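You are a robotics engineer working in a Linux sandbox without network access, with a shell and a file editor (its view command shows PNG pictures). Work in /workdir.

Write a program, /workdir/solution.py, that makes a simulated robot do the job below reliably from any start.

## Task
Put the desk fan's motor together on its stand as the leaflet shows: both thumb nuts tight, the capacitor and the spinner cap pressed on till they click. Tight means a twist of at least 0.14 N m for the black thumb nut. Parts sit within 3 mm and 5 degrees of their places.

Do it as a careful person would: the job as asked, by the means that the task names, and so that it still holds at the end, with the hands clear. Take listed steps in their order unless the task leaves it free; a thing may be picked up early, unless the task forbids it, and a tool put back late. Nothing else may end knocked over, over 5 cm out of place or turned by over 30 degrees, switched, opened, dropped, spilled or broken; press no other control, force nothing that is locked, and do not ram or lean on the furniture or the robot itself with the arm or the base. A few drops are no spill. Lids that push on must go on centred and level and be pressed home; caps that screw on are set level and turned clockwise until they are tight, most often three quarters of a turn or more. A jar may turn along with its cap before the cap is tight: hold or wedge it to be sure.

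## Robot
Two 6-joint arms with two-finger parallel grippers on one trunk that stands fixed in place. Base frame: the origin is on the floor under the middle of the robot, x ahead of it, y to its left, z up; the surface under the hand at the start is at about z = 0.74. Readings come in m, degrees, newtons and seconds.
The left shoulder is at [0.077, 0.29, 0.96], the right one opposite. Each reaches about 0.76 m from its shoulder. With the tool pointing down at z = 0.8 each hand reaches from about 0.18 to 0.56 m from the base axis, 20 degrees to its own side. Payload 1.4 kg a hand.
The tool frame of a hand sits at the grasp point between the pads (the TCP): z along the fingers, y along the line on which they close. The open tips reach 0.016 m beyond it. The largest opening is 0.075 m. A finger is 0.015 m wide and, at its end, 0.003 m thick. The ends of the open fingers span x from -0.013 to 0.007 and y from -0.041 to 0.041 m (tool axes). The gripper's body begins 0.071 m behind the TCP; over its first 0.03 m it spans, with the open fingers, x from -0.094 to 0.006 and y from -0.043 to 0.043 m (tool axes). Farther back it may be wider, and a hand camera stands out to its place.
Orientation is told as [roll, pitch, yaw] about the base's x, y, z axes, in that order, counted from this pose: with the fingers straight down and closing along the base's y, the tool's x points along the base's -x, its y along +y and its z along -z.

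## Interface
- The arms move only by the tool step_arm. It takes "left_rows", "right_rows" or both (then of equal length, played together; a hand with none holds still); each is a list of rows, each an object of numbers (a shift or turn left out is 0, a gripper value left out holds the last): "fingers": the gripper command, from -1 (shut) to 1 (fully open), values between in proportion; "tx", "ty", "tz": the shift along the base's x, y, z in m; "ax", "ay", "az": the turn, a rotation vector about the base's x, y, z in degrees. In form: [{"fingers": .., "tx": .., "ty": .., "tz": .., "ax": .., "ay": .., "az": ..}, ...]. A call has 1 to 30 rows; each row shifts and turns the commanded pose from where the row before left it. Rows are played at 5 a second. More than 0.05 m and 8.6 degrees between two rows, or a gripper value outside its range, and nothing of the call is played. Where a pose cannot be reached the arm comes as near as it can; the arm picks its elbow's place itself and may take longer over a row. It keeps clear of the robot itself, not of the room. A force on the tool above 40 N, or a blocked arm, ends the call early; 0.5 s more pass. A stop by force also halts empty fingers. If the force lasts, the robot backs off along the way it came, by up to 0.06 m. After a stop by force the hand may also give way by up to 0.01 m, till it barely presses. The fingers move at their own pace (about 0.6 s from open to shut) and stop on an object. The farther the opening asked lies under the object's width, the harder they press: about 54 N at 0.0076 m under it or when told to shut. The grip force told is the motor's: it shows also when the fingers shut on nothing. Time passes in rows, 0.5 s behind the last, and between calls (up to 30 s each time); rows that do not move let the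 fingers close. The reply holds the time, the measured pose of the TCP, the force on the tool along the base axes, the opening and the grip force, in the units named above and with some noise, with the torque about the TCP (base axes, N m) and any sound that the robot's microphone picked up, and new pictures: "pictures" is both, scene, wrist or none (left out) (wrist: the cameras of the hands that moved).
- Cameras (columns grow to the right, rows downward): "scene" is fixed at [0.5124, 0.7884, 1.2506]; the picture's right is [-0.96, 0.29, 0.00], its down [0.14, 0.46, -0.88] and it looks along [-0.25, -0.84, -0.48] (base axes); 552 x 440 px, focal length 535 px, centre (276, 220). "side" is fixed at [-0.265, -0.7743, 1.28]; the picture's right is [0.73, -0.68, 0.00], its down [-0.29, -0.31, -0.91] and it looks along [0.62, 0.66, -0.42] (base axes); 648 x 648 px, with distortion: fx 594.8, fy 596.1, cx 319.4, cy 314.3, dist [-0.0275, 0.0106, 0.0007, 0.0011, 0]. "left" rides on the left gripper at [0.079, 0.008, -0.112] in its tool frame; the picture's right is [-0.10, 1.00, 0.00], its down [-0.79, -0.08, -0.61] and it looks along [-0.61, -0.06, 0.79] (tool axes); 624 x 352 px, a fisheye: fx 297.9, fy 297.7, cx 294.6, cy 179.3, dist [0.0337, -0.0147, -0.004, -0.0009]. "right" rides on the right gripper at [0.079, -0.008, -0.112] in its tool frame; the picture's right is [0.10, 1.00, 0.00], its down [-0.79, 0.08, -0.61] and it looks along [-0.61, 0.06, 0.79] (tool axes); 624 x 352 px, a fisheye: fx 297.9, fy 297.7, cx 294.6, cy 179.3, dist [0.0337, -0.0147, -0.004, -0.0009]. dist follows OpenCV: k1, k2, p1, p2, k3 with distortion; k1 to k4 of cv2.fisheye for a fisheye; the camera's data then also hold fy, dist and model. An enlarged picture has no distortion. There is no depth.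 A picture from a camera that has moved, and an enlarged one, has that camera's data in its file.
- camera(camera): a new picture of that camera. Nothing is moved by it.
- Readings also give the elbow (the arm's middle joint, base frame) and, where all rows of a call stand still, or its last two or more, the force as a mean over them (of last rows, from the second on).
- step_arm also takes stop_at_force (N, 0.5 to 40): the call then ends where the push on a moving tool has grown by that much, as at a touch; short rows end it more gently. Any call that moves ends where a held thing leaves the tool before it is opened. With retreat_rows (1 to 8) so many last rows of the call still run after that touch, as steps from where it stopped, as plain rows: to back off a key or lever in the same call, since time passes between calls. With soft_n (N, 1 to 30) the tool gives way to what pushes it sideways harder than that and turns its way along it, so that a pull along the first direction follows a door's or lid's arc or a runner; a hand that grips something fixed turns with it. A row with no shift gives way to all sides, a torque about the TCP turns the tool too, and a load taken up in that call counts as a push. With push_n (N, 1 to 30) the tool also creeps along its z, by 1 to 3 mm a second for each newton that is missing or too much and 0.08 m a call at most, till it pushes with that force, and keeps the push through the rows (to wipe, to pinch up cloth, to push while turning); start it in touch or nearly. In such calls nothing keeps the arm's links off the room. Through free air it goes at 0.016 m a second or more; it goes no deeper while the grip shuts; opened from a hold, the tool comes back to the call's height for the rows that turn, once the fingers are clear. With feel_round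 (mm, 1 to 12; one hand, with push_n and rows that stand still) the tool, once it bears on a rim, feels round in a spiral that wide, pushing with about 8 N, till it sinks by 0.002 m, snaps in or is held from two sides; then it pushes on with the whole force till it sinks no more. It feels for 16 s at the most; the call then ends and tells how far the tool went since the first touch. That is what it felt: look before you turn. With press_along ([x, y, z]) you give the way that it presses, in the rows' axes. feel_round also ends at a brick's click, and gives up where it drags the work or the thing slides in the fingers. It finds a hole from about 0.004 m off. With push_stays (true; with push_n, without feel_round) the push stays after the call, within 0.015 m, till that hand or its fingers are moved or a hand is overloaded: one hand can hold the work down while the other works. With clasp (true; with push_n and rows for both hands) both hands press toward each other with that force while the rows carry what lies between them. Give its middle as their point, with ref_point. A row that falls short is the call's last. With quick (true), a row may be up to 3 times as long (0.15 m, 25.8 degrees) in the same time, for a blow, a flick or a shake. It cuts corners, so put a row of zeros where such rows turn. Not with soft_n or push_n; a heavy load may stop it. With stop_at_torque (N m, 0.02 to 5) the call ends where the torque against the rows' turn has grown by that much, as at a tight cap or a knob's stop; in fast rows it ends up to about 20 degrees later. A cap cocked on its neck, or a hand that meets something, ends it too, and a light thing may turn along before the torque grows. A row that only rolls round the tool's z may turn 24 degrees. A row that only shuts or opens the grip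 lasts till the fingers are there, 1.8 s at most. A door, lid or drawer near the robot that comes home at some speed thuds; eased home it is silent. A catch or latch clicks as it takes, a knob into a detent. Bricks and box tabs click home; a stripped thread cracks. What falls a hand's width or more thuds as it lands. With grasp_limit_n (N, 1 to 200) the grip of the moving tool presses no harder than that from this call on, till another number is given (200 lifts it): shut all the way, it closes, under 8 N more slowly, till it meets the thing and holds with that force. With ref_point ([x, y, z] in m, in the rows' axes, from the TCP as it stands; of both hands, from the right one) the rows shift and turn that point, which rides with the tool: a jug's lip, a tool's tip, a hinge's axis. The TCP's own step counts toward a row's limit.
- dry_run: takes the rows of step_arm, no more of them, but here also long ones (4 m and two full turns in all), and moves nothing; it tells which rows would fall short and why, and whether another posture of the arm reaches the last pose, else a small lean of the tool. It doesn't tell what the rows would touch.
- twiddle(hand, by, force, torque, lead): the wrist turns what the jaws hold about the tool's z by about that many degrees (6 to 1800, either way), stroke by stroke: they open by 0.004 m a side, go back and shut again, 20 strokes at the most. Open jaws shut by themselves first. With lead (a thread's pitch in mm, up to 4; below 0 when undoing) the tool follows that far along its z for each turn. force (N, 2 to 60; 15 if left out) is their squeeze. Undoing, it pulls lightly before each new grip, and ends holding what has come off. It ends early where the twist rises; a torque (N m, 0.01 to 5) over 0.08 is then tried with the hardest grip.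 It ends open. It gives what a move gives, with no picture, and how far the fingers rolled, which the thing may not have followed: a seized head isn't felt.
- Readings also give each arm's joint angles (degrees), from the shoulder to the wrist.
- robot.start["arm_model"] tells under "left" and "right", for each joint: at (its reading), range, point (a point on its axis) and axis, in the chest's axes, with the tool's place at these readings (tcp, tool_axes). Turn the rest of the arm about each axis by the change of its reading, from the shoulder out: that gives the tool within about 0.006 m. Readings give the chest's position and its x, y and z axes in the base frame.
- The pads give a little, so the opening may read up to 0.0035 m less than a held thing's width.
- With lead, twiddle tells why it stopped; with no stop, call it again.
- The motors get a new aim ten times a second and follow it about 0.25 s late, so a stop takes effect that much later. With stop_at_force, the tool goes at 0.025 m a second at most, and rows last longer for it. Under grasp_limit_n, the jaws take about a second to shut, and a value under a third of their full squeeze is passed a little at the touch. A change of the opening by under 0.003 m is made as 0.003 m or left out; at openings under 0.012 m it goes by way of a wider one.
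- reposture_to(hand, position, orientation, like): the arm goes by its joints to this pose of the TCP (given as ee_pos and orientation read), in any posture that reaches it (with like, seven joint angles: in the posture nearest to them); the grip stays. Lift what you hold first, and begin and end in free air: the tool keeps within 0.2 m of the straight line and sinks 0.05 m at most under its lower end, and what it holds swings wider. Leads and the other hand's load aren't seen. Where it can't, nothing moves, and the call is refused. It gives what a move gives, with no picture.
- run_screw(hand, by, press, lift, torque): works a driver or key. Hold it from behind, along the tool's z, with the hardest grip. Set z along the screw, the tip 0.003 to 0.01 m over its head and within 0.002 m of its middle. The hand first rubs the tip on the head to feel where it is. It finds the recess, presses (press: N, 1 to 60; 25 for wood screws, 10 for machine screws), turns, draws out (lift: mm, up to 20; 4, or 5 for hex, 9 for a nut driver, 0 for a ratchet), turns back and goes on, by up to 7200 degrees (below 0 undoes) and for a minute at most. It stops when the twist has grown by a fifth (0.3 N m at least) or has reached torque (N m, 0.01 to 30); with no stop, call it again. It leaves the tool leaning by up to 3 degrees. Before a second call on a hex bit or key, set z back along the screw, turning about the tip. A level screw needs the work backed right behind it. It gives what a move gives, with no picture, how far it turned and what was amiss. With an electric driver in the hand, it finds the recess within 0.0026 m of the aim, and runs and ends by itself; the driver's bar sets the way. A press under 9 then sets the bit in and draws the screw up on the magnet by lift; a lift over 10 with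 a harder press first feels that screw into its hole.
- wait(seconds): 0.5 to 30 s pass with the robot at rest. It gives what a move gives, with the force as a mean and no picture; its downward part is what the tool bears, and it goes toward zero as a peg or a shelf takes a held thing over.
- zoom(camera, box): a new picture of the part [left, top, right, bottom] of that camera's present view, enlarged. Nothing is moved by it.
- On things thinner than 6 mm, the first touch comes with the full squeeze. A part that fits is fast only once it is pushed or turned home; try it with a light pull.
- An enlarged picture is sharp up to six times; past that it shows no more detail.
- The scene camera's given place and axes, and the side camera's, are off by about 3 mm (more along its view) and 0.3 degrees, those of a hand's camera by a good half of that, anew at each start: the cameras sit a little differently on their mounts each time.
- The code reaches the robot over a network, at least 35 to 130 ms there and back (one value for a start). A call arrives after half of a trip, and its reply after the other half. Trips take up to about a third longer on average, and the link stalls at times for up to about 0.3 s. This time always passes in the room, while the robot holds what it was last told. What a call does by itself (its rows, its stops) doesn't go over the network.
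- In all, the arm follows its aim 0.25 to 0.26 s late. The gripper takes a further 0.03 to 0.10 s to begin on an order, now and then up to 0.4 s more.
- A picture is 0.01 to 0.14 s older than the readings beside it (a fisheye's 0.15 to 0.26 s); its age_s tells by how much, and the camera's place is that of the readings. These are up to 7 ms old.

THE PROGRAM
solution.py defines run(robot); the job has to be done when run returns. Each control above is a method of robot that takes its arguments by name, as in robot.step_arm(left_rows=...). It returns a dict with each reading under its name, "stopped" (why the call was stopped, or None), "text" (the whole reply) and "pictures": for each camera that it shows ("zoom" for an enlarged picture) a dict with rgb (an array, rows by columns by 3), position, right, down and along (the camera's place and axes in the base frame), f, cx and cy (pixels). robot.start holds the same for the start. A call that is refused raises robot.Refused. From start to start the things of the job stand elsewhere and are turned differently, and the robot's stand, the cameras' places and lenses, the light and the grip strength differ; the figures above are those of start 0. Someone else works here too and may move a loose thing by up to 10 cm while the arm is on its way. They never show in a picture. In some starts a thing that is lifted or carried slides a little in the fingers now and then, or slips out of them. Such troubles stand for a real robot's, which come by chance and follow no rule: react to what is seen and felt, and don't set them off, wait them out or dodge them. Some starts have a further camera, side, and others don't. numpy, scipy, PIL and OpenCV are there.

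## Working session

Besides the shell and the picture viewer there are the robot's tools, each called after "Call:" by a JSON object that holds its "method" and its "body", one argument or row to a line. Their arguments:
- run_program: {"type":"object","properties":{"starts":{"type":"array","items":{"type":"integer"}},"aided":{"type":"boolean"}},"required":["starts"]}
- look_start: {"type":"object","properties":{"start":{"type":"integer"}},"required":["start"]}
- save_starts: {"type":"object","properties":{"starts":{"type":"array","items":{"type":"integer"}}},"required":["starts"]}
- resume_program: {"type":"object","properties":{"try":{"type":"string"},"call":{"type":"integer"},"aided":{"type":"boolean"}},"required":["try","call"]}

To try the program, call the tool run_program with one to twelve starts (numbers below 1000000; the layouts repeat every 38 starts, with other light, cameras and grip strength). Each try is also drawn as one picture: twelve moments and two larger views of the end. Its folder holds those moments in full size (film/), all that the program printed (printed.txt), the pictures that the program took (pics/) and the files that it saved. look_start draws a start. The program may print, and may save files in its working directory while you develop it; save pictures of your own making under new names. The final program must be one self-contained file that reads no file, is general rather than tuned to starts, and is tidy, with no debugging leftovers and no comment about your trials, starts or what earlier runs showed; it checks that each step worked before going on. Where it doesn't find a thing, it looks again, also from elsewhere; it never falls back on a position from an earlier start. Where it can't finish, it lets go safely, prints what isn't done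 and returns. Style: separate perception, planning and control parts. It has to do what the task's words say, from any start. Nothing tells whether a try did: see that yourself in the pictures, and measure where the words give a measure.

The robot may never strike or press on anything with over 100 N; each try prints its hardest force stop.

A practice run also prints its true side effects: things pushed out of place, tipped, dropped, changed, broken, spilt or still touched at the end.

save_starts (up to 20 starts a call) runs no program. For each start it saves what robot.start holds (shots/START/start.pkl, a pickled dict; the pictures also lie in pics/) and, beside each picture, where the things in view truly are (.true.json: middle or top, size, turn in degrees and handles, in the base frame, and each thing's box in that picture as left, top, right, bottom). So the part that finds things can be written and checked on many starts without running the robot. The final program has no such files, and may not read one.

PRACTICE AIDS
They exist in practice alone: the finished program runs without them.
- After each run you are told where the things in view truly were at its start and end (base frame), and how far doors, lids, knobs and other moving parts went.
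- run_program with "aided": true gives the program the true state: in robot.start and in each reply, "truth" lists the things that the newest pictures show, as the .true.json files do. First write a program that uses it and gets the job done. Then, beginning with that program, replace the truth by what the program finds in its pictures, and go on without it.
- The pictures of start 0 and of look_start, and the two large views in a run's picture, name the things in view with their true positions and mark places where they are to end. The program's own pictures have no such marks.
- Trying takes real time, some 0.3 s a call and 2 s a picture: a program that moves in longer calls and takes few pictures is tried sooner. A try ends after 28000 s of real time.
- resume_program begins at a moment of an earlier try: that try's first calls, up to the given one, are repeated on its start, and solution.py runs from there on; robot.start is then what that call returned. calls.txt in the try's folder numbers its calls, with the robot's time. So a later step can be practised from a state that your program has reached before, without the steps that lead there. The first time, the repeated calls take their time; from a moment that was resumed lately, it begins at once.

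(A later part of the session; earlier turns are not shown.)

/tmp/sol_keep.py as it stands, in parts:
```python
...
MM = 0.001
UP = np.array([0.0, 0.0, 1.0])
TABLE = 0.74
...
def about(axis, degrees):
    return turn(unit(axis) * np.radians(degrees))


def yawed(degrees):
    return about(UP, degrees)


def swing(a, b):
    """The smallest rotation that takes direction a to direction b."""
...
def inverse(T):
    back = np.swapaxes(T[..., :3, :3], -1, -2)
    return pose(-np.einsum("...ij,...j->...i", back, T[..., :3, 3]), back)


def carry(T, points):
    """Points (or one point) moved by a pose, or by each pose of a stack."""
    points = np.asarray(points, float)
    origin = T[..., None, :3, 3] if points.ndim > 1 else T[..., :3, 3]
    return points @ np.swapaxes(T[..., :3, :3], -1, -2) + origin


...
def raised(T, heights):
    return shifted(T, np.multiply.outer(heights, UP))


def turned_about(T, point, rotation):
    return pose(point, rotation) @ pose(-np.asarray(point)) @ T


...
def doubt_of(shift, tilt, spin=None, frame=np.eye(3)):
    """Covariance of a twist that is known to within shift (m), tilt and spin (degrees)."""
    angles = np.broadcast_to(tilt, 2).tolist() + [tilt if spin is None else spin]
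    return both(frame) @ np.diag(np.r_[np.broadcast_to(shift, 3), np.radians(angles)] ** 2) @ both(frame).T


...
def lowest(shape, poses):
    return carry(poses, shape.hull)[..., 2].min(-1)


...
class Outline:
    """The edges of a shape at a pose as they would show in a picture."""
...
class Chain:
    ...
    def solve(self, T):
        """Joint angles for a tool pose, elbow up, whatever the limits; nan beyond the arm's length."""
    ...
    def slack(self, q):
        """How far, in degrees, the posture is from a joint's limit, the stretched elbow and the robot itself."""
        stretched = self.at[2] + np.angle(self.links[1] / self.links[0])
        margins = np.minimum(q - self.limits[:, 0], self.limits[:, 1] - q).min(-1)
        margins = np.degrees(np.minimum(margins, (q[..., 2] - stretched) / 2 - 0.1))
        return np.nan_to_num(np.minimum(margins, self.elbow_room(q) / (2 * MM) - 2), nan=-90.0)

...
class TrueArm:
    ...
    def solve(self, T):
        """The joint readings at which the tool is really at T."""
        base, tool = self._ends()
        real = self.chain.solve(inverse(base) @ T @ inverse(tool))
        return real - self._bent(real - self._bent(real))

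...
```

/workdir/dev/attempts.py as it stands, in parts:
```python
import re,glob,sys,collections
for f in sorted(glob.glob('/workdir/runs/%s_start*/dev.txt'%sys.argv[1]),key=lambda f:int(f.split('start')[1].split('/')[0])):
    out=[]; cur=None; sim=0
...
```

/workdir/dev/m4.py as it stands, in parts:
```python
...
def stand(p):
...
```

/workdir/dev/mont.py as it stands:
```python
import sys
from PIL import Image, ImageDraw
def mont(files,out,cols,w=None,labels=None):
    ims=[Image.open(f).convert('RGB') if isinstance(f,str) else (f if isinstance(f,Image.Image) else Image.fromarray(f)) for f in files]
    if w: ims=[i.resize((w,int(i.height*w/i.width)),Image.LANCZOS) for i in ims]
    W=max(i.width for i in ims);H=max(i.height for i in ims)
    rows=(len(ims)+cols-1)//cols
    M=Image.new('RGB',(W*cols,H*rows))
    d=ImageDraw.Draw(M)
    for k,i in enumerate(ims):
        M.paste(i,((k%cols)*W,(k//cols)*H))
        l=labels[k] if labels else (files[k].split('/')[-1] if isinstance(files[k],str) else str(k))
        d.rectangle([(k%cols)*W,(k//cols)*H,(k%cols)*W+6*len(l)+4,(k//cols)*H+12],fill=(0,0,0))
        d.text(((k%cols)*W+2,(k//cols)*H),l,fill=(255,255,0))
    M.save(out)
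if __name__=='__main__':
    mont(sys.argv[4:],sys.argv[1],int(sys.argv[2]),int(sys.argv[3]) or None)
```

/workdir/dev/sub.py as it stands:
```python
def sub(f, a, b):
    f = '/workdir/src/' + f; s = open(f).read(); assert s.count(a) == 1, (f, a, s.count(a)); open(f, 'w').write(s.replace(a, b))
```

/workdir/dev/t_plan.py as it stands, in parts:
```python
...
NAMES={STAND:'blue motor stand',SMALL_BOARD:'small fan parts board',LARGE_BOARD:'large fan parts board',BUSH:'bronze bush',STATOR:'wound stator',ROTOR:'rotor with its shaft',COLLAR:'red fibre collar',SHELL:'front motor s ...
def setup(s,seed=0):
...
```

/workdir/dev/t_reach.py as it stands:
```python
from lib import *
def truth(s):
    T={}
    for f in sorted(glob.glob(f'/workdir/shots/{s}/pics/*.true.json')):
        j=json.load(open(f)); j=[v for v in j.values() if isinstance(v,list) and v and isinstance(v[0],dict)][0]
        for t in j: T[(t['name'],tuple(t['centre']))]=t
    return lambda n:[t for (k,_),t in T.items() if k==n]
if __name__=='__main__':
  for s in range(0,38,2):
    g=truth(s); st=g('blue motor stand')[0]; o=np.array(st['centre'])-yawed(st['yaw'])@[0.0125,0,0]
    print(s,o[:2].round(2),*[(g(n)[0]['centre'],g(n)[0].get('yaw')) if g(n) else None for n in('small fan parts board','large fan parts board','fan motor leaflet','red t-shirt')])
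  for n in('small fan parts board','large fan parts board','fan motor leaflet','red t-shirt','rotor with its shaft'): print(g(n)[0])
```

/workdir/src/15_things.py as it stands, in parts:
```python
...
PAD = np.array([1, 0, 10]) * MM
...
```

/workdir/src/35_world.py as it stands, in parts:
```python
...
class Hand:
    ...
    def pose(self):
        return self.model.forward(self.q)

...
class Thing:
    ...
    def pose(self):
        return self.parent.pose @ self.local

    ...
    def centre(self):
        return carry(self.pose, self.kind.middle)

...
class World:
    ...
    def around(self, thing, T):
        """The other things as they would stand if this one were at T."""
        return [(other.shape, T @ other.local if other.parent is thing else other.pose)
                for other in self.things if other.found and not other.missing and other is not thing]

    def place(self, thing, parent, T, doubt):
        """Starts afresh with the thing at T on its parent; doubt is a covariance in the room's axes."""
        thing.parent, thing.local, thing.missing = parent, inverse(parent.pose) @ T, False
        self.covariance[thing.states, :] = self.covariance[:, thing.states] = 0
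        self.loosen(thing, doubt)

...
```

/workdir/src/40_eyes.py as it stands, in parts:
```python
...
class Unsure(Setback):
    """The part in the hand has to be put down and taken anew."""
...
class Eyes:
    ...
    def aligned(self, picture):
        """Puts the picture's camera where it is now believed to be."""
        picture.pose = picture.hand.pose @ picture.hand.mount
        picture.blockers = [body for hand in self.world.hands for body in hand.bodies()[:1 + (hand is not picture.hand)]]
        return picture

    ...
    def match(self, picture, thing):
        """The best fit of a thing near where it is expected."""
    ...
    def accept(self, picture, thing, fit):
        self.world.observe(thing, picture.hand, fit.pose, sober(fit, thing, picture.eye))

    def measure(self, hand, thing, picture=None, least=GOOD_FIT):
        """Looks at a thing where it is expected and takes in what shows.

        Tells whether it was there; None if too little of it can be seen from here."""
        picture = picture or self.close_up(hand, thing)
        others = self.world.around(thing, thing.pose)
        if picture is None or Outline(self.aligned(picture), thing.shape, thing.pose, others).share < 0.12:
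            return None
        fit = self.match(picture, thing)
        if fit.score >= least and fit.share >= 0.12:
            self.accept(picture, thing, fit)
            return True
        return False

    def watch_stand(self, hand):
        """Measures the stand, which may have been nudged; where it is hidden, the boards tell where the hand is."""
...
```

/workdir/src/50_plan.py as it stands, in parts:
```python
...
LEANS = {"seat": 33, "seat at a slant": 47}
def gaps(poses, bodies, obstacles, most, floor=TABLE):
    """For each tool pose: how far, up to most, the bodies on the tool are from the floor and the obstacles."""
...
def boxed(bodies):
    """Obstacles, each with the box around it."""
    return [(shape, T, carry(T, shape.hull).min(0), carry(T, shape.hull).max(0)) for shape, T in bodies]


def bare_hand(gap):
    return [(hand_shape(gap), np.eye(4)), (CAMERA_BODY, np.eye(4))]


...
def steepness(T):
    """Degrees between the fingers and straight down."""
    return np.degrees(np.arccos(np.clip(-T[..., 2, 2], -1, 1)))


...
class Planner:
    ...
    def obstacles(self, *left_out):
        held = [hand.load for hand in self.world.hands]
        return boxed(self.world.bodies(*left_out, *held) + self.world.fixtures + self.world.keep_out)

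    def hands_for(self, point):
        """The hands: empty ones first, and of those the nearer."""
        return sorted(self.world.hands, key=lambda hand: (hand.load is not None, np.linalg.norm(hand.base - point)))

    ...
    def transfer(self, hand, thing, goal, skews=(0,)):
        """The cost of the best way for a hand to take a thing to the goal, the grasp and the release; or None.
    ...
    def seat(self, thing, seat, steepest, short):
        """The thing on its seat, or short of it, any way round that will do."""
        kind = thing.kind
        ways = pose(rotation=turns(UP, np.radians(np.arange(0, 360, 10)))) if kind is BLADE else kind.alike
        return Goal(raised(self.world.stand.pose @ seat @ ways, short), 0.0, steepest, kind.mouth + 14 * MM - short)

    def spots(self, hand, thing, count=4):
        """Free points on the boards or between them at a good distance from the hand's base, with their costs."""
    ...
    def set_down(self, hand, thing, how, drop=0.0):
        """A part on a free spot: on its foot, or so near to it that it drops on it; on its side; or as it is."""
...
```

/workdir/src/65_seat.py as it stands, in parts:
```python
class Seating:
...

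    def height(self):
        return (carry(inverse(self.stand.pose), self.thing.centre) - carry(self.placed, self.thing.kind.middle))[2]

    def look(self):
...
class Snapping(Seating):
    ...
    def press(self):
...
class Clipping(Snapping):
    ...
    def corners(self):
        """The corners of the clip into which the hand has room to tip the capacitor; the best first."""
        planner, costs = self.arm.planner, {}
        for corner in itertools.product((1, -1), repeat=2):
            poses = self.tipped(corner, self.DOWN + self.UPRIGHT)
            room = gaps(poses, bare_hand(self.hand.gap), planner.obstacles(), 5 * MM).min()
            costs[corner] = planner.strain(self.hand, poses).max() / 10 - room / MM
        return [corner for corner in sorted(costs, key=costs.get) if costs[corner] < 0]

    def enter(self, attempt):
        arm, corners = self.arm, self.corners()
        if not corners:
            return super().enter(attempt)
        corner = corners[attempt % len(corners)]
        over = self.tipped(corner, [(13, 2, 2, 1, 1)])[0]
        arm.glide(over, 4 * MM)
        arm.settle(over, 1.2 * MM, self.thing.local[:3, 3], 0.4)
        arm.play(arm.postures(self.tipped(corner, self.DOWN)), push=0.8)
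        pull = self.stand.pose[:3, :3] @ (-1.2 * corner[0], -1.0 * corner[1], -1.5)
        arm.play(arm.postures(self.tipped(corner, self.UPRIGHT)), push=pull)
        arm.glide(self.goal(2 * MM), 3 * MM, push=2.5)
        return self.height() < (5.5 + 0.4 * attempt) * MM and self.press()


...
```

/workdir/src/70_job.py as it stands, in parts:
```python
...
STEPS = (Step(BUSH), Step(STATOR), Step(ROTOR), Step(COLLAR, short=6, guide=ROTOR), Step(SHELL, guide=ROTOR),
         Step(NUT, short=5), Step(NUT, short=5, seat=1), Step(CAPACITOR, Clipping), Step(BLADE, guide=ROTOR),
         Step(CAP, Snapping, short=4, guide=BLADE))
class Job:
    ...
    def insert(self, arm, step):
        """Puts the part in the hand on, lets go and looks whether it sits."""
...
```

View /workdir/runs/039_start21/pics/000_scene.png

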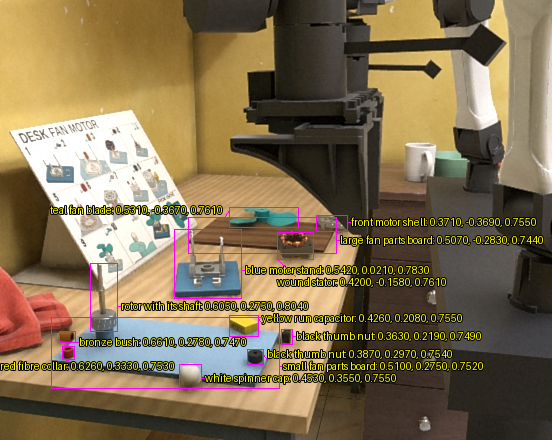

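```bash
cd /workdir && cat dev/t_plan.py | head -40; cat dev/lib.py | head -40; export OMP_NUM_THREADS=1; cd dev; time python3 t_plan2.py 21
```

```text
from lib import *
from t_reach import truth
import time
NAMES={STAND:'blue motor stand',SMALL_BOARD:'small fan parts board',LARGE_BOARD:'large fan parts board',BUSH:'bronze bush',STATOR:'wound stator',ROTOR:'rotor with its shaft',COLLAR:'red fibre collar',SHELL:'front motor shell',NUT:'black thumb nut',CAPACITOR:'yellow run capacitor',BLADE:'teal fan blade',CAP:'white spinner cap'}
def setup(s,seed=0):
    st=pickle.load(open(f'/workdir/shots/{s}/start.pkl','rb')); w=World(st); g=truth(s); rng=np.random.default_rng(seed+s)
    for kind,n in NAMES.items():
        for th,t in zip(w.of_kind(kind),g(n)):
            R=yawed(t.get('yaw',0)+(90 if 'board' in n else 0)); c=np.array(t['centre']); tilt=t.get('tilt',0)
            if tilt>2:
                b=min(w.boards,key=lambda b:np.linalg.norm(b.centre-c)); l=carry(inverse(b.pose),c); d=np.abs(l[:2])-b.shape.hull.max(0)[:2]; k=d.argmax(); out=b.pose[:3,k]*np.sign(l[k])
                if kind is CAPACITOR: R=R@about((0,1,0),tilt*rng.choice([-1,1]))
                elif tilt>60: R=R@about((1,0,0),tilt)
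                else: R=about(np.cross(UP,out),tilt)@R
            T=pose(c-R@kind.shape.centre,R)
            if not kind.seats: T[2,3]=TABLE
            elif lowest(kind.shape,T)<TABLE: T[2,3]+=TABLE-lowest(kind.shape,T)
            w.place(th,ROOM,T,doubt_of(.001,1))
    w.mark_out(); w.keep_out=[]
    return w
def one(s):
    w=setup(s); P=Planner(w); out='%2d '%s; t0=time.time(); c0=float(P.site_cost(w.stand.pose)); g=P.sites()
    if g:
        r=[P.transfer(h,w.stand,g) for h in w.hands]; r=[x for x in r if x]
        if r:
            c,a,b=min(r,key=lambda x:x[0]); tw=twist_between(w.stand.pose,b.place); out+='drag %.0fmm %.0fd l%.0f '%(np.linalg.norm(tw[:3])*1000,np.degrees(tw[5]),steepness(a.pose)); w.stand.local=b.place
        else: out+='NODRAG '
    out+='site %.0f>%.1f (%.1fs)|'%(c0,P.site_cost(w.stand.pose),time.time()-t0); nuts=0
    for th in w.parts:
        if not th.found: out+=' %s?'%th.kind.name[:3]; continue
        seat=th.kind.seats[nuts if th.kind is NUT else 0]; nuts+=th.kind is NUT; short=6*MM*(th.kind in(COLLAR,NUT)); out+=' '+th.kind.name.split()[-1][:5]+':'; t0=time.time()
        hands=sorted(w.hands,key=lambda h:np.linalg.norm(h.base-th.centre))
        for k in range(4):
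            r=None
            for tag,mk in (('S',lambda h:P.seat(th,seat,33,short)),('U',lambda h:th.kind is not ROTOR and P.set_down(h,th,True)),('T',lambda h:P.seat(th,seat,47,short)),('L',lambda h:th.kind.sides and P.set_down(h,th,False))):
                for h in hands:
                    g=mk(h); r=g and P.transfer(h,th,g)
                    if r: break
                if r: break
            if not r: out+='FAIL'; break
import glob,json,os,sys,pickle
import numpy as np, cv2
from PIL import Image
np.set_printoptions(precision=4,suppress=True,linewidth=200)
for f in sorted(glob.glob('/workdir/src/*.py')): exec(compile(open(f).read(),f,'exec'),globals())
sys.path.insert(0,'/workdir/dev')
from mont import mont
def loadpic(f):
    f=f.replace('.png','')
    d=json.load(open(f+'.json')); d['rgb']=np.array(Image.open(f+'.png').convert('RGB')); p=Picture(d); p.name=f; return p
def draw(pic,items,k=1,crop=None):
    im=cv2.resize(pic.rgb,None,fx=k,fy=k,interpolation=cv2.INTER_CUBIC); allp=[]
    for shape,T,*oth in items:
        o=Outline(pic,shape,T,oth[0] if oth else (),most=5000)
        if len(o.index)==0: continue
        s=o.support(); allp.append(o.pixels)
        for u,q in zip(o.pixels,s):
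            cv2.circle(im,tuple(int(x) for x in ((u+0.5)*k-0.5)*16),10,(0,255,0) if q>0.4 else (255,0,255),-1,cv2.LINE_AA,4)
    if crop and allp:
        a=np.vstack(allp)*k; c=(a.min(0)+a.max(0))/2; w=int((a.max(0)-a.min(0)).max()/2+crop)
        im=cv2.getRectSubPix(im,(2*w,2*w),tuple(float(x) for x in c.round()+0.5))
    return im
21 drag 126mm -30d l25 site 83>6.8| bush:FAIL stat:S1 roto:S2 coll:S3 shel:S2 nut:S0a142/24 nut:U11S1a98/12 capa:U8S1 blad:S1 cap:S1
real	0m17.764s
user	0m16.646s
sys	0m0.600s
```

```bash
cd /workdir && cp -r src old/src_g 2>/dev/null; python3 - <<'EOF'
import sys; sys.path.insert(0,'/workdir/dev')
from sub import sub
sub('40_eyes.py','''        others = self.world.around(thing, thing.pose)
        if picture is None or Outline(self.aligned(picture), thing.shape, thing.pose, others).share < 0.12:
            return None
        fit = self.match(picture, thing)
        if fit.score >= least and fit.share >= 0.12:
            self.accept(picture, thing, fit)
            return True
        return False
''','''        others = self.world.around(thing, thing.pose)
        share = Outline(self.aligned(picture), thing.shape, thing.pose, others).share if picture else 0.0
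        if share < 0.06:
            return None
        fit = self.match(picture, thing)
        if fit.score >= least + 2 * max(0.14 - fit.share, 0) and fit.share >= min(0.12, 0.6 * share):
            self.accept(picture, thing, fit)
            return True
        return False if share > 0.14 else None
''')
sub('65_seat.py','''    def height(self):
        return (carry(inverse(self.stand.pose), self.thing.centre) - carry(self.placed, self.thing.kind.middle))[2]
''','''    def offset(self):
        """Of the part's middle from its place, in the stand's axes."""
        return carry(inverse(self.stand.pose), self.thing.centre) - carry(self.placed, self.thing.kind.middle)

    def height(self):
        return self.offset()[2]
''')
sub('65_seat.py','''        return [corner for corner in sorted(costs, key=costs.get) if costs[corner] < 0]

    def enter(self, attempt):
        arm, corners = self.arm, self.corners()
        if not corners:
            return super().enter(attempt)
''','''        enough = max(min(costs.values()) + 0.5, 0)
        return [corner for corner in sorted(costs, key=costs.get) if costs[corner] < min(enough, 3)]

    def enter(self, attempt):
        arm, corners = self.arm, self.corners()
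        if not corners:
            raise Unsure("there is no room for the hand at the clip")
''')
sub('65_seat.py','''        return self.height() < (5.5 + 0.4 * attempt) * MM and self.press()
''','''        caught = np.linalg.norm(self.offset()[:2]) < (3.5 + 0.2 * attempt) * MM
        return caught and self.height() < (5.5 + 0.4 * attempt) * MM and self.press()
''')
EOF
cat > dev/t21.py <<'EOF'
from t_plan import *
s=int(sys.argv[1]); w=setup(s); P=Planner(w); th=w.parts[int(sys.argv[2]) if len(sys.argv)>2 else 0]; h=w.hands[0]
print('base',h.base,'centre',th.centre,'axis',th.pose[:3,2],'rotor',w.parts[2].pose[:3,3],'boards',[b.centre for b in w.boards], 'fix',[T[:3,3] for _,T in w.fixtures])
print([t for t in truth(s)(NAMES[th.kind])])
rng=np.random.default_rng(0); N=400000
R=Rotation.random(N,random_state=0).as_matrix(); R=R[-R[:,2,2]>np.cos(np.radians(75))]
T=pose(th.centre-R@PAD,R); sl=h.chain.slack(h.model.solve(T)); print(len(T),(sl>2.5).sum()); T=T[sl>0]; sl=sl[sl>0]
ok=np.abs(T[:,2,1])<0.6; T=T[ok]; sl=sl[ok]; print(len(T))
obs=P.obstacles(th,*w.boards); room=gaps(T,bare_hand(0.022),obs,0.006,0.0); fl=gaps(T,bare_hand(0.022),[],0.006)
ax=np.degrees(np.arcsin(np.abs(T[:,:3,1]@th.pose[:3,2])))
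good=(room>0.001)&(fl>0)
print(good.sum())
for k in np.flatnonzero(good)[np.argsort(-sl[good])][:40]: print('slack %.1f room %.1f floor %.1f steep %.0f askew %.2f axis-angle %.0f'%(sl[k],room[k]*1e3,fl[k]*1e3,steepness(T[k]),T[k,2,1],ax[k]),T[k,:3,2],T[k,:3,0])
EOF
cd dev; export OMP_NUM_THREADS=1; time python3 t21.py 21
```

```text
base [0.06  0.3   0.919] centre [0.661  0.278  0.7471] axis [-0.9994 -0.0349  0.    ] rotor [0.605  0.275  0.7515] boards [array([0.51 , 0.275, 0.744]), array([ 0.507, -0.283,  0.744])] fix [array([0., 0., 0.]), array([0.6617, 0.275 , 0.    ]), array([0.51 , 0.275, 0.   ])]
[{'name': 'bronze bush', 'centre': [0.661, 0.278, 0.747], 'size': [0.014, 0.014, 0.016], 'yaw': -88.0, 'tilt': 90, 'foot_top_z': [0.737, 0.756], 'box': [293, 167, 302, 176]}]
148346 27406
16354
0
real	1m5.734s
user	0m43.298s
sys	0m21.889s
```

```bash
cd /workdir && cat > dev/t21.py <<'EOF'
from t_plan import *
s=int(sys.argv[1]); w=setup(s); P=Planner(w); th=w.parts[int(sys.argv[2]) if len(sys.argv)>2 else 0]; h=w.hands[0]
N=120000
R=Rotation.random(N,random_state=0).as_matrix(); R=R[-R[:,2,2]>np.cos(np.radians(70))]
for pad in ((1,0,10),(1,0,13)):
    T=pose(th.centre-R@np.array(pad)*MM,R); sl=h.chain.slack(h.model.solve(T)); T=T[sl>0]; sl=sl[sl>0]
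    ok=np.abs(T[:,2,1])<0.7; T=T[ok]; sl=sl[ok]; print(len(T),'min steep',steepness(T).min())
    fl=gaps(T,bare_hand(0.022),[],0.006); T=T[fl>-0.002]; sl=sl[fl>-0.002]; fl=fl[fl>-0.002]; print('floor ok',len(T))
    rooms={}
    for o in w.things:
        if o is not th and o.found: rooms[o.kind.name+str(w.things.index(o))]=gaps(T,bare_hand(0.022),boxed([(o.shape,o.pose)]),0.006,0.0)
    for k,f in enumerate(w.fixtures): rooms['fix%d'%k]=gaps(T,bare_hand(0.022),boxed([f]),0.006,0.0)
    print({k:int((v<0.001).sum()) for k,v in rooms.items() if (v<0.001).any()})
    ax=np.degrees(np.arcsin(np.abs(T[:,:3,1]@th.pose[:3,2])))
    good=np.all([v>0.001 for k,v in rooms.items() if not k.startswith('fix') and 'board' not in k],axis=0); print('clear of things',good.sum())
    for k in np.flatnonzero(good)[np.argsort(-sl[good])][:25]: print('slack %.1f floor %.1f steep %.0f askew %.2f axis-angle %.0f'%(sl[k],fl[k]*1e3,steepness(T[k]),T[k,2,1],ax[k]),T[k,:3,2].round(2),T[k,:3,0].round(2),{n:round(v[k]*1e3,1) for n,v in rooms.items() if v[k]<0.004})
EOF
cd dev; export OMP_NUM_THREADS=1; time python3 t21.py 21
```

```text
5368 min steep 11.811806766761597
floor ok 343
{'small board1': 182, 'rotor5': 336, 'collar6': 2}
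clear of things 5
slack 11.0 floor -2.0 steep 49 askew -0.12 axis-angle 50 [ 0.44 -0.61 -0.66] [-0.51  0.43 -0.75] {'small board1': np.float64(0.5), 'rotor5': np.float64(1.0)}
slack 3.4 floor -0.4 steep 32 askew 0.01 axis-angle 62 [ 0.26 -0.46 -0.85] [ 0.43 -0.73  0.53] {'small board1': np.float64(-3.9), 'rotor5': np.float64(2.9), 'collar6': np.float64(2.9)}
slack 3.0 floor -0.8 steep 35 askew 0.04 axis-angle 61 [ 0.27 -0.51 -0.82] [ 0.44 -0.69  0.57] {'small board1': np.float64(-3.8), 'collar6': np.float64(4.0)}
slack 1.4 floor -0.5 steep 31 askew -0.02 axis-angle 59 [ 0.3  -0.43 -0.85] [ 0.45 -0.73  0.52] {'small board1': np.float64(-3.7), 'rotor5': np.float64(1.4)}
slack 1.4 floor -0.9 steep 50 askew -0.03 axis-angle 64 [ 0.35 -0.69 -0.64] [-0.32  0.55 -0.77] {'small board1': np.float64(-0.8), 'rotor5': np.float64(2.6)}
5400 min steep 11.811806766761597
floor ok 1418
{'small board1': 1026, 'rotor5': 1379, 'collar6': 14, 'fix1': 6}
clear of things 32
slack 11.4 floor -0.0 steep 49 askew -0.12 axis-angle 50 [ 0.44 -0.61 -0.66] [-0.51  0.43 -0.75] {'small board1': np.float64(0.8), 'rotor5': np.float64(2.2)}
slack 11.4 floor -1.9 steep 54 askew -0.26 axis-angle 44 [ 0.46 -0.66 -0.59] [-0.59  0.28 -0.76] {'small board1': np.float64(1.4), 'rotor5': np.float64(3.1)}
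slack 11.0 floor -0.8 steep 50 askew -0.17 axis-angle 47 [ 0.45 -0.62 -0.64] [-0.55  0.38 -0.75] {'small board1': np.float64(0.9), 'rotor5': np.float64(2.1)}
slack 10.6 floor -1.8 steep 28 askew -0.41 axis-angle 38 [ 0.46 -0.1  -0.88] [-0.62 -0.75 -0.23] {'small board1': np.float64(-0.4), 'rotor5': np.float64(1.6)}
slack 10.3 floor -1.9 steep 29 askew -0.49 axis-angle 52 [ 0.43 -0.23 -0.87] [-0.42 -0.9   0.03] {'small board1': np.float64(-1.5)}
slack 9.8 floor -2.0 steep 28 askew -0.42 axis-angle 36 [ 0.45 -0.14 -0.88] [-0.65 -0.73 -0.21] {'small board1': np.float64(-0.6), 'rotor5': np.float64(3.0)}
slack 8.8 floor -1.8 steep 28 askew -0.46 axis-angle 55 [ 0.41 -0.23 -0.89] [-0.38 -0.92  0.06] {'small board1': np.float64(-1.4), 'rotor5': np.float64(3.0)}
slack 8.2 floor -1.9 steep 28 askew -0.41 axis-angle 32 [ 0.45 -0.15 -0.88] [-0.7  -0.67 -0.24] {'small board1': np.float64(-0.5), 'rotor5': np.float64(3.3)}
slack 6.8 floor -2.0 steep 28 askew 0.44 axis-angle 43 [ 0.44  0.15 -0.88] [-0.61  0.78 -0.17] {'small board1': np.float64(-0.8), 'rotor5': np.float64(2.5)}
slack 6.8 floor -1.4 steep 25 askew -0.38 axis-angle 42 [ 0.42 -0.1  -0.9 ] [-0.59 -0.78 -0.19] {'small board1': np.float64(-0.4), 'rotor5': np.float64(2.8)}
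slack 5.8 floor -0.3 steep 51 askew -0.14 axis-angle 54 [ 0.39 -0.67 -0.63] [-0.47  0.45 -0.76] {'small board1': np.float64(0.5)}
slack 5.5 floor 0.0 steep 36 askew -0.09 axis-angle 62 [ 0.35 -0.47 -0.81] [ 0.35 -0.73  0.58] {'small board1': np.float64(-4.0), 'rotor5': np.float64(2.2), 'collar6': np.float64(2.6)}
slack 5.5 floor -1.9 steep 30 askew -0.39 axis-angle 67 [ 0.36 -0.35 -0.87] [-0.15 -0.94  0.32] {'small board1': np.float64(-0.6), 'rotor5': np.float64(1.4)}
slack 5.0 floor -1.9 steep 28 askew -0.44 axis-angle 37 [ 0.42 -0.2  -0.88] [-0.66 -0.74 -0.15] {'small board1': np.float64(-0.5)}
slack 3.7 floor -1.9 steep 28 askew 0.47 axis-angle 47 [ 0.43  0.21 -0.88] [-0.56  0.82 -0.08] {'small board1': np.float64(-1.3), 'rotor5': np.float64(3.6), 'fix1': np.float64(3.6)}
slack 3.7 floor 2.2 steep 32 askew 0.01 axis-angle 62 [ 0.26 -0.46 -0.85] [ 0.43 -0.73  0.53] {'small board1': np.float64(-2.4), 'collar6': np.float64(2.9)}
slack 3.7 floor -1.5 steep 29 askew -0.35 axis-angle 15 [ 0.44 -0.2  -0.87] [-0.85 -0.4  -0.34] {'small board1': np.float64(2.2), 'rotor5': np.float64(1.5)}
slack 3.2 floor 1.7 steep 35 askew 0.04 axis-angle 61 [ 0.27 -0.51 -0.82] [ 0.44 -0.69  0.57] {'small board1': np.float64(-2.8), 'collar6': np.float64(3.8)}
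slack 3.1 floor -1.3 steep 25 askew -0.40 axis-angle 43 [ 0.4  -0.14 -0.91] [-0.6  -0.79 -0.14] {'small board1': np.float64(-0.4), 'rotor5': np.float64(3.7)}
slack 3.0 floor 0.3 steep 22 askew -0.21 axis-angle 73 [ 0.27 -0.26 -0.93] [ 0.18 -0.93  0.31] {'small board1': np.float64(-1.0), 'rotor5': np.float64(1.9)}
slack 3.0 floor 1.2 steep 24 askew -0.12 axis-angle 68 [ 0.25 -0.33 -0.91] [ 0.32 -0.86  0.4 ] {'small board1': np.float64(-2.0), 'rotor5': np.float64(1.0)}
slack 2.9 floor 0.9 steep 44 askew -0.06 axis-angle 56 [ 0.37 -0.59 -0.72] [-0.45  0.56 -0.69] {'small board1': np.float64(0.4), 'rotor5': np.float64(1.3)}
slack 2.8 floor 0.1 steep 26 askew -0.21 axis-angle 73 [ 0.28 -0.33 -0.9 ] [ 0.15 -0.91  0.39] {'small board1': np.float64(-1.8), 'rotor5': np.float64(2.1), 'collar6': np.float64(3.2)}
slack 2.4 floor -1.7 steep 27 askew -0.41 axis-angle 63 [ 0.35 -0.28 -0.89] [-0.28 -0.94  0.19] {'small board1': np.float64(-0.6), 'rotor5': np.float64(2.7)}
slack 1.8 floor -1.5 steep 26 askew -0.42 axis-angle 59 [ 0.36 -0.25 -0.9 ] [-0.36 -0.93  0.12] {'small board1': np.float64(-0.9), 'rotor5': np.float64(3.9)}
real	0m13.884s
user	0m11.458s
sys	0m2.147s
```

View /workdir/runs/039_start21/pics/000_left.png

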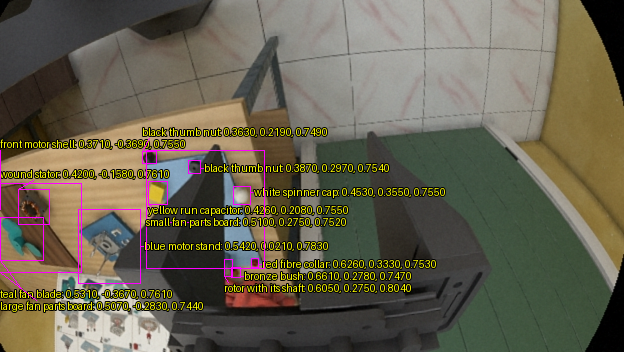

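```bash
cd /workdir && ls runs | sed 's/_.*//' | sort | uniq -c | tail -14; grep -H "RECOVER" runs/03[3-8]_start*/dev.txt | sed 's/runs\///; s/\/dev.txt//' | cut -c1-150 | grep -iE "slip|shifted|missed|not where" | grep -v "stand is" | head -50; grep -il "thud" runs/0[23]*/dev.txt | head -20
```

```text
      2 025
      1 026
      1 027
      1 028
     12 029
      2 030
      2 031
      1 032
      1 033
     10 035
      1 036
     12 037
     12 038
      1 039
035_start28:[204 424] RECOVER Unsure('it has shifted in the fingers') watch_load < fetch < mount < persist
035_start28:[501 934] RECOVER Setback('the fingers have missed the nut') grip < run_down < run < screw < mount < persist
037_start1:[669 1165] RECOVER Unsure('it has shifted in the fingers') watch_load < fetch < mount < persist
037_start1:[689 1198] RECOVER Unsure('it has shifted in the fingers') watch_load < fetch < mount < persist
037_start1:[781 1360] RECOVER Unsure('it has shifted in the fingers') watch_load < fetch < mount < persist
038_start416:[182 438] RECOVER Setback('the collar is not where it was') take < fetch < mount < persist
```

```bash
cd /workdir/dev && cat > t_odd.py <<'EOF'
from t_plan import *
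def one(a):
    s,k,R,tag=a; w=setup(s); P=Planner(w); w.stand.local=pose((0.42,0.0,TABLE),yawed(90))
    for th,step in list(zip(w.parts,STEPS))[:k]: w.place(th,w.stand,w.stand.pose@step.seat,doubt_of(.001,1))
    th,step=w.parts[k],STEPS[k]; h=w.hands[th.centre[1]<0]; pt=P.spots(h,th)[0][0]
    T=pose(pt-R@th.kind.middle,R); th.local=raised(T,pt[2]-lowest(th.shape,T)); out='%d %s %s: '%(s,th.kind.name,tag)
    purposes=["seat", "on its foot", "seat at a slant", "on its side", "as it is"]
    for _ in range(5):
        r=None
        for how,h in itertools.product(purposes,P.hands_for(th.centre)):
            g=P.seat(th,step.seat,LEANS[how],step.short) if how in LEANS else P.set_down(h,th,how); r=g and P.transfer(h,th,g,(0,12,-12,24,-24) if how=='as it is' else (0,))
            if r: break
        if not r: out+='FAIL'; break
        out+='[%s %s %.0f steep %.0f/%.0f] '%(how,h.side[0],r[0],steepness(r[1].pose),steepness(r[2].pose))
        if how in LEANS: break
        T=r[2].place; th.local=turned_about(T,carry(T,th.kind.middle),swing(T[:3,2],UP)) if how=='on its foot' else T
    return out
if __name__=='__main__':
    from multiprocessing import Pool
    jobs=[(0,2,yawed(y)@about((0,1,0),90),'lying %d'%y) for y in (0,60,120,180,270)]
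    jobs+=[(0,k,yawed(20)@about((0,1,0),180),'upside down') for k in (4,5,7,8,9)]+[(0,k,yawed(20)@about((0,1,0),90),'on edge') for k in (1,4)]
    for o in Pool(2).imap(one,jobs): print(o,flush=True)
EOF
export OMP_NUM_THREADS=1; time python3 t_odd.py; python3 - <<'EOF'
import sys; sys.path.insert(0,'/workdir/dev')
from t_reach import truth
for n in ('rotor with its shaft','front motor shell','teal fan blade','wound stator','white spinner cap','black thumb nut'):
    print(n,[t.get('tilt',0) for s in range(38) for t in truth(s)(n) if t.get('tilt',0)>2])
EOF
```

```text
rotor with its shaft []
front motor shell [9, 9, 9, 9, 9, 6, 9, 9, 6, 6, 9, 9, 9, 6, 6, 9, 9, 9, 9, 6, 9, 6, 9, 6, 6, 6, 9, 9, 9, 8, 8]
teal fan blade [10]
wound stator [15, 14, 11, 12, 10, 10, 14, 15, 15, 12, 13, 12]
white spinner cap [27, 163, 24, 86, 23, 23, 24, 24, 29, 26, 180, 29]
black thumb nut [23, 90, 48, 90, 26, 24, 21, 25, 21, 22, 90, 22, 26, 23, 90]multiprocessing.pool.RemoteTraceback: 
"""
Traceback (most recent call last):
  File "/workdir/dev/t_odd.py", line 5, in one
    th,step=w.parts[k],STEPS[k]; h=w.hands[th.centre[1]<0]; pt=P.spots(h,th)[0][0]
                                   ~~~~~~~^^^^^^^^^^^^^^^^
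TypeError: list indices must be integers or slices, not numpy.bool
"""

The above exception was the direct cause of the following exception:

Traceback (most recent call last):
  File "/workdir/dev/t_odd.py", line 22, in <module>
    for o in Pool(2).imap(one,jobs): print(o,flush=True)
             ~~~~~~~~~~~~^^^^^^^^^^
TypeError: list indices must be integers or slices, not numpy.bool

real	0m3.627s
user	0m3.358s
sys	0m0.291s
```

```bash
cd /workdir/dev && sed -i 's/w.hands\[th.centre\[1\]<0\]/w.hands[int(th.centre[1]<0)]/' t_odd.py && export OMP_NUM_THREADS=1 && time python3 t_odd.py; cd ..; grep -H "RECOVER" runs/03[5-8]_start*/dev.txt | sed 's/runs\///; s/\/dev.txt//' | cut -c1-140 | grep -E "038|037" | head -60; grep -h -o "leaves the tool[^']*\|left the tool[^']*\|heard: [a-z]*" runs/03[5-8]*/dev.txt | sort | uniq -c
```

```text
0 rotor lying 0: [on its side r 2 steep 15/15] [seat at a slant r 8 steep 50/40] 
0 rotor lying 60: [seat at a slant l 8 steep 55/35] 
0 rotor lying 120: [on its side r 4 steep 10/0] [seat at a slant r 8 steep 50/40] 
0 rotor lying 180: [as it is r 17 steep 44/40] [on its side r 1 steep 0/0] [seat at a slant r 8 steep 50/40] 
0 rotor lying 270: [seat at a slant r 10 steep 46/45] 
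0 shell upside down: [as it is r 0 steep 0/0] [as it is r 0 steep 0/0] [as it is r 0 steep 0/0] [as it is r 0 steep 0/0] [as it is r 0 steep 0/0] 
0 thumb nut upside down: [on its side r 10 steep 55/35] [on its foot r 7 steep 30/52] [seat r 0 steep 5/5] 
0 capacitor upside down: [on its side l 9 steep 55/35] [on its foot l 9 steep 25/49] [seat l 1 steep 0/0] 
0 fan blade upside down: FAIL
0 spinner cap upside down: [on its side l 7 steep 55/35] [on its foot l 7 steep 50/32] [seat l 1 steep 0/0] 
0 stator on edge: [on its foot r 7 steep 50/40] [seat l 5 steep 0/0] 
0 shell on edge: [as it is r 0 steep 0/0] [as it is r 0 steep 0/0] [as it is r 0 steep 0/0] [as it is r 0 steep 0/0] [as it is r 0 steep 0/0] 
037_start0:[48 127] RECOVER Unsure('the bush cannot go on as it is held') insert < mount < persist
037_start0:[52 133] RECOVER Blocked('the arm was stopped') _send < play < glide < put_down < recover < persist
037_start0:[91 218] RECOVER Unsure('the bush cannot go on as it is held') insert < mount < persist
037_start0:[144 321] RECOVER Blocked('the arm was stopped') _send < play < glide < rise < fetch < mount < persist
037_start0:[294 593] RECOVER Setback('there is no way to grip the collar') fetch < mount < persist
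037_start0:[843 1588] RECOVER Unsure('the fan blade does not go on') insert < mount < persist
037_start1:[669 1165] RECOVER Unsure('it has shifted in the fingers') watch_load < fetch < mount < persist
037_start1:[689 1198] RECOVER Unsure('it has shifted in the fingers') watch_load < fetch < mount < persist
037_start1:[781 1360] RECOVER Unsure('it has shifted in the fingers') watch_load < fetch < mount < persist
037_start20:[735 1340] RECOVER Unsure('the spinner cap cannot go on as it is held') insert < mount < persist
037_start22:[58 134] RECOVER Blocked('no clear way') travel < take < fetch < mount < persist
037_start22:[189 369] RECOVER Blocked('out of reach') postures < stir < sink < enter < run < insert < mount < persist
037_start22:[201 384] RECOVER Blocked('out of reach') postures < stir < sink < enter < run < insert < mount < persist
037_start22:[202 386] RECOVER Unsure('the shell cannot go on as it is held') insert < mount < persist
037_start22:[259 485] RECOVER Blocked('something is in the way') settle < enter < run < insert < mount < persist
037_start23:[49 126] RECOVER Blocked('something is in the way') settle < enter < run < insert < mount < persist
037_start23:[274 512] RECOVER Setback('the thumb nut is out of reach') screw < mount < persist
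037_start23:[278 518] RECOVER Setback('the thumb nut is out of reach') screw < mount < persist
037_start23:[282 526] RECOVER Setback('the thumb nut is out of reach') screw < mount < persist
037_start23:[286 535] RECOVER Setback('the thumb nut is out of reach') screw < mount < persist
037_start23:[290 543] RECOVER Setback('the thumb nut is out of reach') screw < mount < persist
037_start23:[294 553] RECOVER Setback('the thumb nut is out of reach') screw < mount < persist
037_start23:[298 561] RECOVER Setback('the thumb nut is out of reach') screw < mount < persist
037_start23:[302 570] RECOVER Setback('the thumb nut is out of reach') screw < mount < persist
037_start23:[306 580] RECOVER Setback('the thumb nut is out of reach') screw < mount < persist
037_start23:[310 588] RECOVER Setback('the thumb nut is out of reach') screw < mount < persist
037_start28:[61 161] RECOVER Unsure('the bush cannot go on as it is held') insert < mount < persist
037_start28:[110 260] RECOVER Blocked('the arm was stopped') _send < play < glide < rise < fetch < mount < persist
037_start28:[220 462] RECOVER Unsure('the collar cannot go on as it is held') insert < mount < persist
037_start28:[304 612] RECOVER Blocked('something is in the way') settle < take < fetch < mount < persist
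037_start28:[352 689] RECOVER Setback('the thumb nut is out of reach') screw < mount < persist
037_start28:[358 696] RECOVER Setback('the thumb nut is out of reach') screw < mount < persist
037_start28:[362 706] RECOVER Setback('the thumb nut is out of reach') screw < mount < persist
037_start28:[366 715] RECOVER Setback('the thumb nut is out of reach') screw < mount < persist
037_start28:[370 723] RECOVER Setback('the thumb nut is out of reach') screw < mount < persist
037_start28:[374 733] RECOVER Setback('the thumb nut is out of reach') screw < mount < persist
037_start28:[378 742] RECOVER Setback('the thumb nut is out of reach') screw < mount < persist
037_start28:[382 751] RECOVER Setback('the thumb nut is out of reach') screw < mount < persist
037_start28:[386 760] RECOVER Setback('the thumb nut is out of reach') screw < mount < persist
037_start37:[582 1094] RECOVER Blocked('something is in the way') settle < enter < run < insert < mount < persist
037_start4:[665 1193] RECOVER Blocked('something is in the way') settle < take < fetch < mount < persist
037_start8:[55 146] RECOVER Unsure('the bush cannot go on as it is held') insert < mount < persist
037_start8:[664 1107] RECOVER Unsure('the capacitor cannot go on as it is held') insert < mount < persist
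037_start8:[682 1136] RECOVER Unsure('the capacitor cannot go on as it is held') insert < mount < persist
037_start8:[700 1163] RECOVER Unsure('the capacitor cannot go on as it is held') insert < mount < persist
037_start8:[719 1193] RECOVER Unsure('the capacitor cannot go on as it is held') insert < mount < persist
037_start8:[739 1223] RECOVER Unsure('the capacitor cannot go on as it is held') insert < mount < persist
037_start8:[814 1362] RECOVER Unsure('the capacitor does not go on') insert < mount < persist
037_start8:[880 1495] RECOVER Unsure('the capacitor does not go on') insert < mount < persist
037_start8:[957 1640] RECOVER Unsure('the capacitor does not go on') insert < mount < persist
037_start8:[977 1672] RECOVER Unsure('the capacitor cannot go on as it is held') insert < mount < persist
037_start8:[1051 1808] RECOVER Unsure('the capacitor does not go on') insert < mount < persist
038_start380:[199 465] RECOVER Blocked('no clear way') travel < run < insert < mount < persist
038_start380:[200 475] RECOVER Blocked('no clear way') travel < run < insert < mount < persist
038_start380:[587 1155] RECOVER Setback('the stand is not where it was') watch_stand < confirm < insert < mount < persist
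038_start382:[184 412] RECOVER Blocked('the arm was stopped') _send < play < glide < rise < fetch < mount < persist
038_start383:[729 1350] RECOVER Unsure('the spinner cap cannot go on as it is held') insert < mount < persist
038_start409:[493 991] RECOVER Blocked('the arm was stopped') _send < play < run_down < run < screw < mount < persist
038_start409:[555 1101] RECOVER Setback('the stand is not where it was') watch_stand < look < run < insert < mount < persist
038_start409:[576 1168] RECOVER Setback('the stand is not where it was') watch_stand < look < run < insert < mount < persist
     42 heard: snap
      8 left the tool; the commanded pose is now the measured one
      8 left the tool; the commanded pose is now the measured one [
real	0m27.261s
user	0m47.724s
sys	0m1.477s
```

```bash
cd /workdir && for f in $(grep -l "left the tool" runs/03[5-8]*/dev.txt); do echo == $f; grep -B3 -A1 "left the tool" $f | cut -c1-230; done | head -70
```

```text
== runs/035_start28/dev.txt
[528 981]    step r 1  [473.4 -21.1 830.6] F [-4.2, -3.4, 0.9] M [-0.05, -0.01, 0.03] g 28.6  
[529 983]    step r 6 {'quick': True} [473.7 -13.7 832.7] F [5.0, 2.5, 1.7] M [0.01, 0.0, -0.01] g 28.3  
[530 984]    step r 1 {'grasp_limit_n': 15} [473.5 -15.9 832.7] F [0.7, 0.0, 0.6] M [0.0, -0.04, -0.02] g 18.7  
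[531 987]    step r 7 {'quick': True} [475.5 -36.8 829.9] F [0.4, -1.1, -0.2] M [-0.07, 0.03, 0.01] g 0.0 stopped in row 7 (right hand): the held thing left the tool; the commanded pose is now the measured one ['stopped in row 7 (
[531 987] RECOVER Blocked('the arm was stopped') _send < play < run_down < run < screw < mount < persist
--
[548 1017]    step r 1  [473.5 -20.  830.5] F [-2.3, -1.7, 1.9] M [-0.05, 0.02, 0.04] g 27.8  
[549 1019]    step r 6 {'quick': True} [474.3 -14.  832.2] F [4.0, 2.8, 1.6] M [0.01, 0.04, -0.03] g 27.8  
[550 1020]    step r 1 {'grasp_limit_n': 15} [474.1 -16.1 832.3] F [-0.5, -1.1, 0.0] M [-0.02, 0.02, -0.03] g 17.7  
[551 1023]    step r 7 {'quick': True} [477.9 -36.9 827. ] F [-0.3, 0.5, 0.7] M [-0.06, -0.02, -0.01] g 0.0 stopped in row 7 (right hand): the held thing left the tool; the commanded pose is now the measured one ['stopped in row 7
[551 1023] RECOVER Blocked('the arm was stopped') _send < play < run_down < run < screw < mount < persist
--
[574 1065]    step r 1  [473.6 -21.  831. ] F [-3.9, -3.0, 0.4] M [-0.04, 0.03, 0.02] g 27.8  
[575 1067]    step r 6 {'quick': True} [473.5 -14.9 833. ] F [4.3, 2.9, 0.4] M [0.02, -0.03, -0.02] g 27.8  
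[576 1068]    step r 1 {'grasp_limit_n': 15} [472.6 -16.3 833. ] F [0.0, -0.6, -0.1] M [0.05, -0.05, -0.01] g 18.5  
[577 1071]    step r 7 {'quick': True} [476.8 -36.4 830. ] F [0.7, 0.1, 0.6] M [-0.08, 0.02, 0.03] g 0.0 stopped in row 7 (right hand): the held thing left the tool; the commanded pose is now the measured one ['stopped in row 7 (r
[577 1071] RECOVER Blocked('the arm was stopped') _send < play < run_down < run < screw < mount < persist
== runs/037_start0/dev.txt
[51 131] match stand score 0.59 share 0.97 inn [-0.66 -0.02 -0.69  0.21  0.21  0.03] sd [0.83 0.66 0.56 0.14 0.16 0.21] chi 2 t 0.3
[51 131] match small board score 0.93 share 0.46 inn [-0.18 -0.14 -0.3   0.03  0.04  0.23] sd [0.69 0.38 0.51 0.11 0.12 0.14] chi 1 t 0.1
[51 131] match large board score 0.80 share 0.47 inn [ 1.49 -0.02 -0.14 -0.02 -0.09  0.16] sd [0.99 0.53 0.63 0.09 0.11 0.18] chi 1 t 0.1
[52 133]    step l 6  [383.6 116.3 774.3] F [0.2, 0.2, 1.9] M [0.0, 0.04, -0.02] g 0.0 stopped in row 5 (left hand): the held thing left the tool; the commanded pose is now the measured one ['stopped in row 5 (left hand): the held
[52 133] RECOVER Blocked('the arm was stopped') _send < play < glide < put_down < recover < persist
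--
[143 319]    step r 1 {'grasp_limit_n': 50} [ 250.  -215.   776.1] F [0.3, -1.4, 4.2] M [0.12, 0.05, 0.01] g 61.7  
[143 319] <take right cpu 1.3
[143 319] >rise
[144 321]    step r 4  [ 256.3 -212.7  810.6] F [-0.1, 1.0, -0.6] M [-0.01, -0.01, -0.06] g 0.0 stopped in row 4 (right hand): the held thing left the tool; the commanded pose is now the measured one ['stopped in row 4 (right hand
[144 321] RECOVER Blocked('the arm was stopped') _send < play < glide < rise < fetch < mount < persist
== runs/037_start28/dev.txt
[109 258]    step r 1 {'grasp_limit_n': 50} [ 423.5 -310.3  778.6] F [-1.7, -0.3, 1.0] M [0.04, -0.04, -0.03] g 61.6  
[109 258] <take right cpu 0.7
[109 258] >rise
[110 260]    step r 4  [ 431.1 -311.4  815.9] F [0.1, 0.6, -2.4] M [-0.01, -0.02, -0.02] g 0.0 stopped in row 4 (right hand): the held thing left the tool; the commanded pose is now the measured one ['stopped in row 4 (right hand)
[110 260] RECOVER Blocked('the arm was stopped') _send < play < glide < rise < fetch < mount < persist
== runs/038_start382/dev.txt
[183 410]    step r 1 {'grasp_limit_n': 50} [ 296.6 -394.5  766.1] F [-0.2, 0.4, -0.3] M [0.01, -0.01, 0.02] g 61.6  
[183 410] <take right cpu 2.9
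[183 410] >rise
[184 412]    step r 4  [ 297.7 -393.7  796.8] F [0.3, 0.3, 0.7] M [0.03, 0.0, -0.03] g 0.0 stopped in row 4 (right hand): the held thing left the tool; the commanded pose is now the measured one ['stopped in row 4 (right hand): th
[184 412] RECOVER Blocked('the arm was stopped') _send < play < glide < rise < fetch < mount < persist
== runs/038_start409/dev.txt
[490 983]    step l 1  [407.1  78.6 827.4] F [0.2, -0.5, 2.1] M [0.08, -0.04, 0.01] g 27.8  
[491 986]    step l 11 {'quick': True} [402.9  75.3 826.1] F [-1.3, 2.0, 0.4] M [-0.05, 0.03, 0.01] g 27.8  
[492 987]    step l 1 {'grasp_limit_n': 15} [402.3  76.  826. ] F [-1.9, 1.6, 0.6] M [-0.06, 0.09, -0.03] g 18.2  
[493 991]    step l 13 {'quick': True} [407.3  63.8 835. ] F [0.0, -0.5, -1.2] M [-0.08, 0.02, -0.01] g 0.3 stopped in row 13 (left hand): the held thing left the tool; the commanded pose is now the measured one ['stopped in row 1
[493 991] RECOVER Blocked('the arm was stopped') _send < play < run_down < run < screw < mount < persist
```

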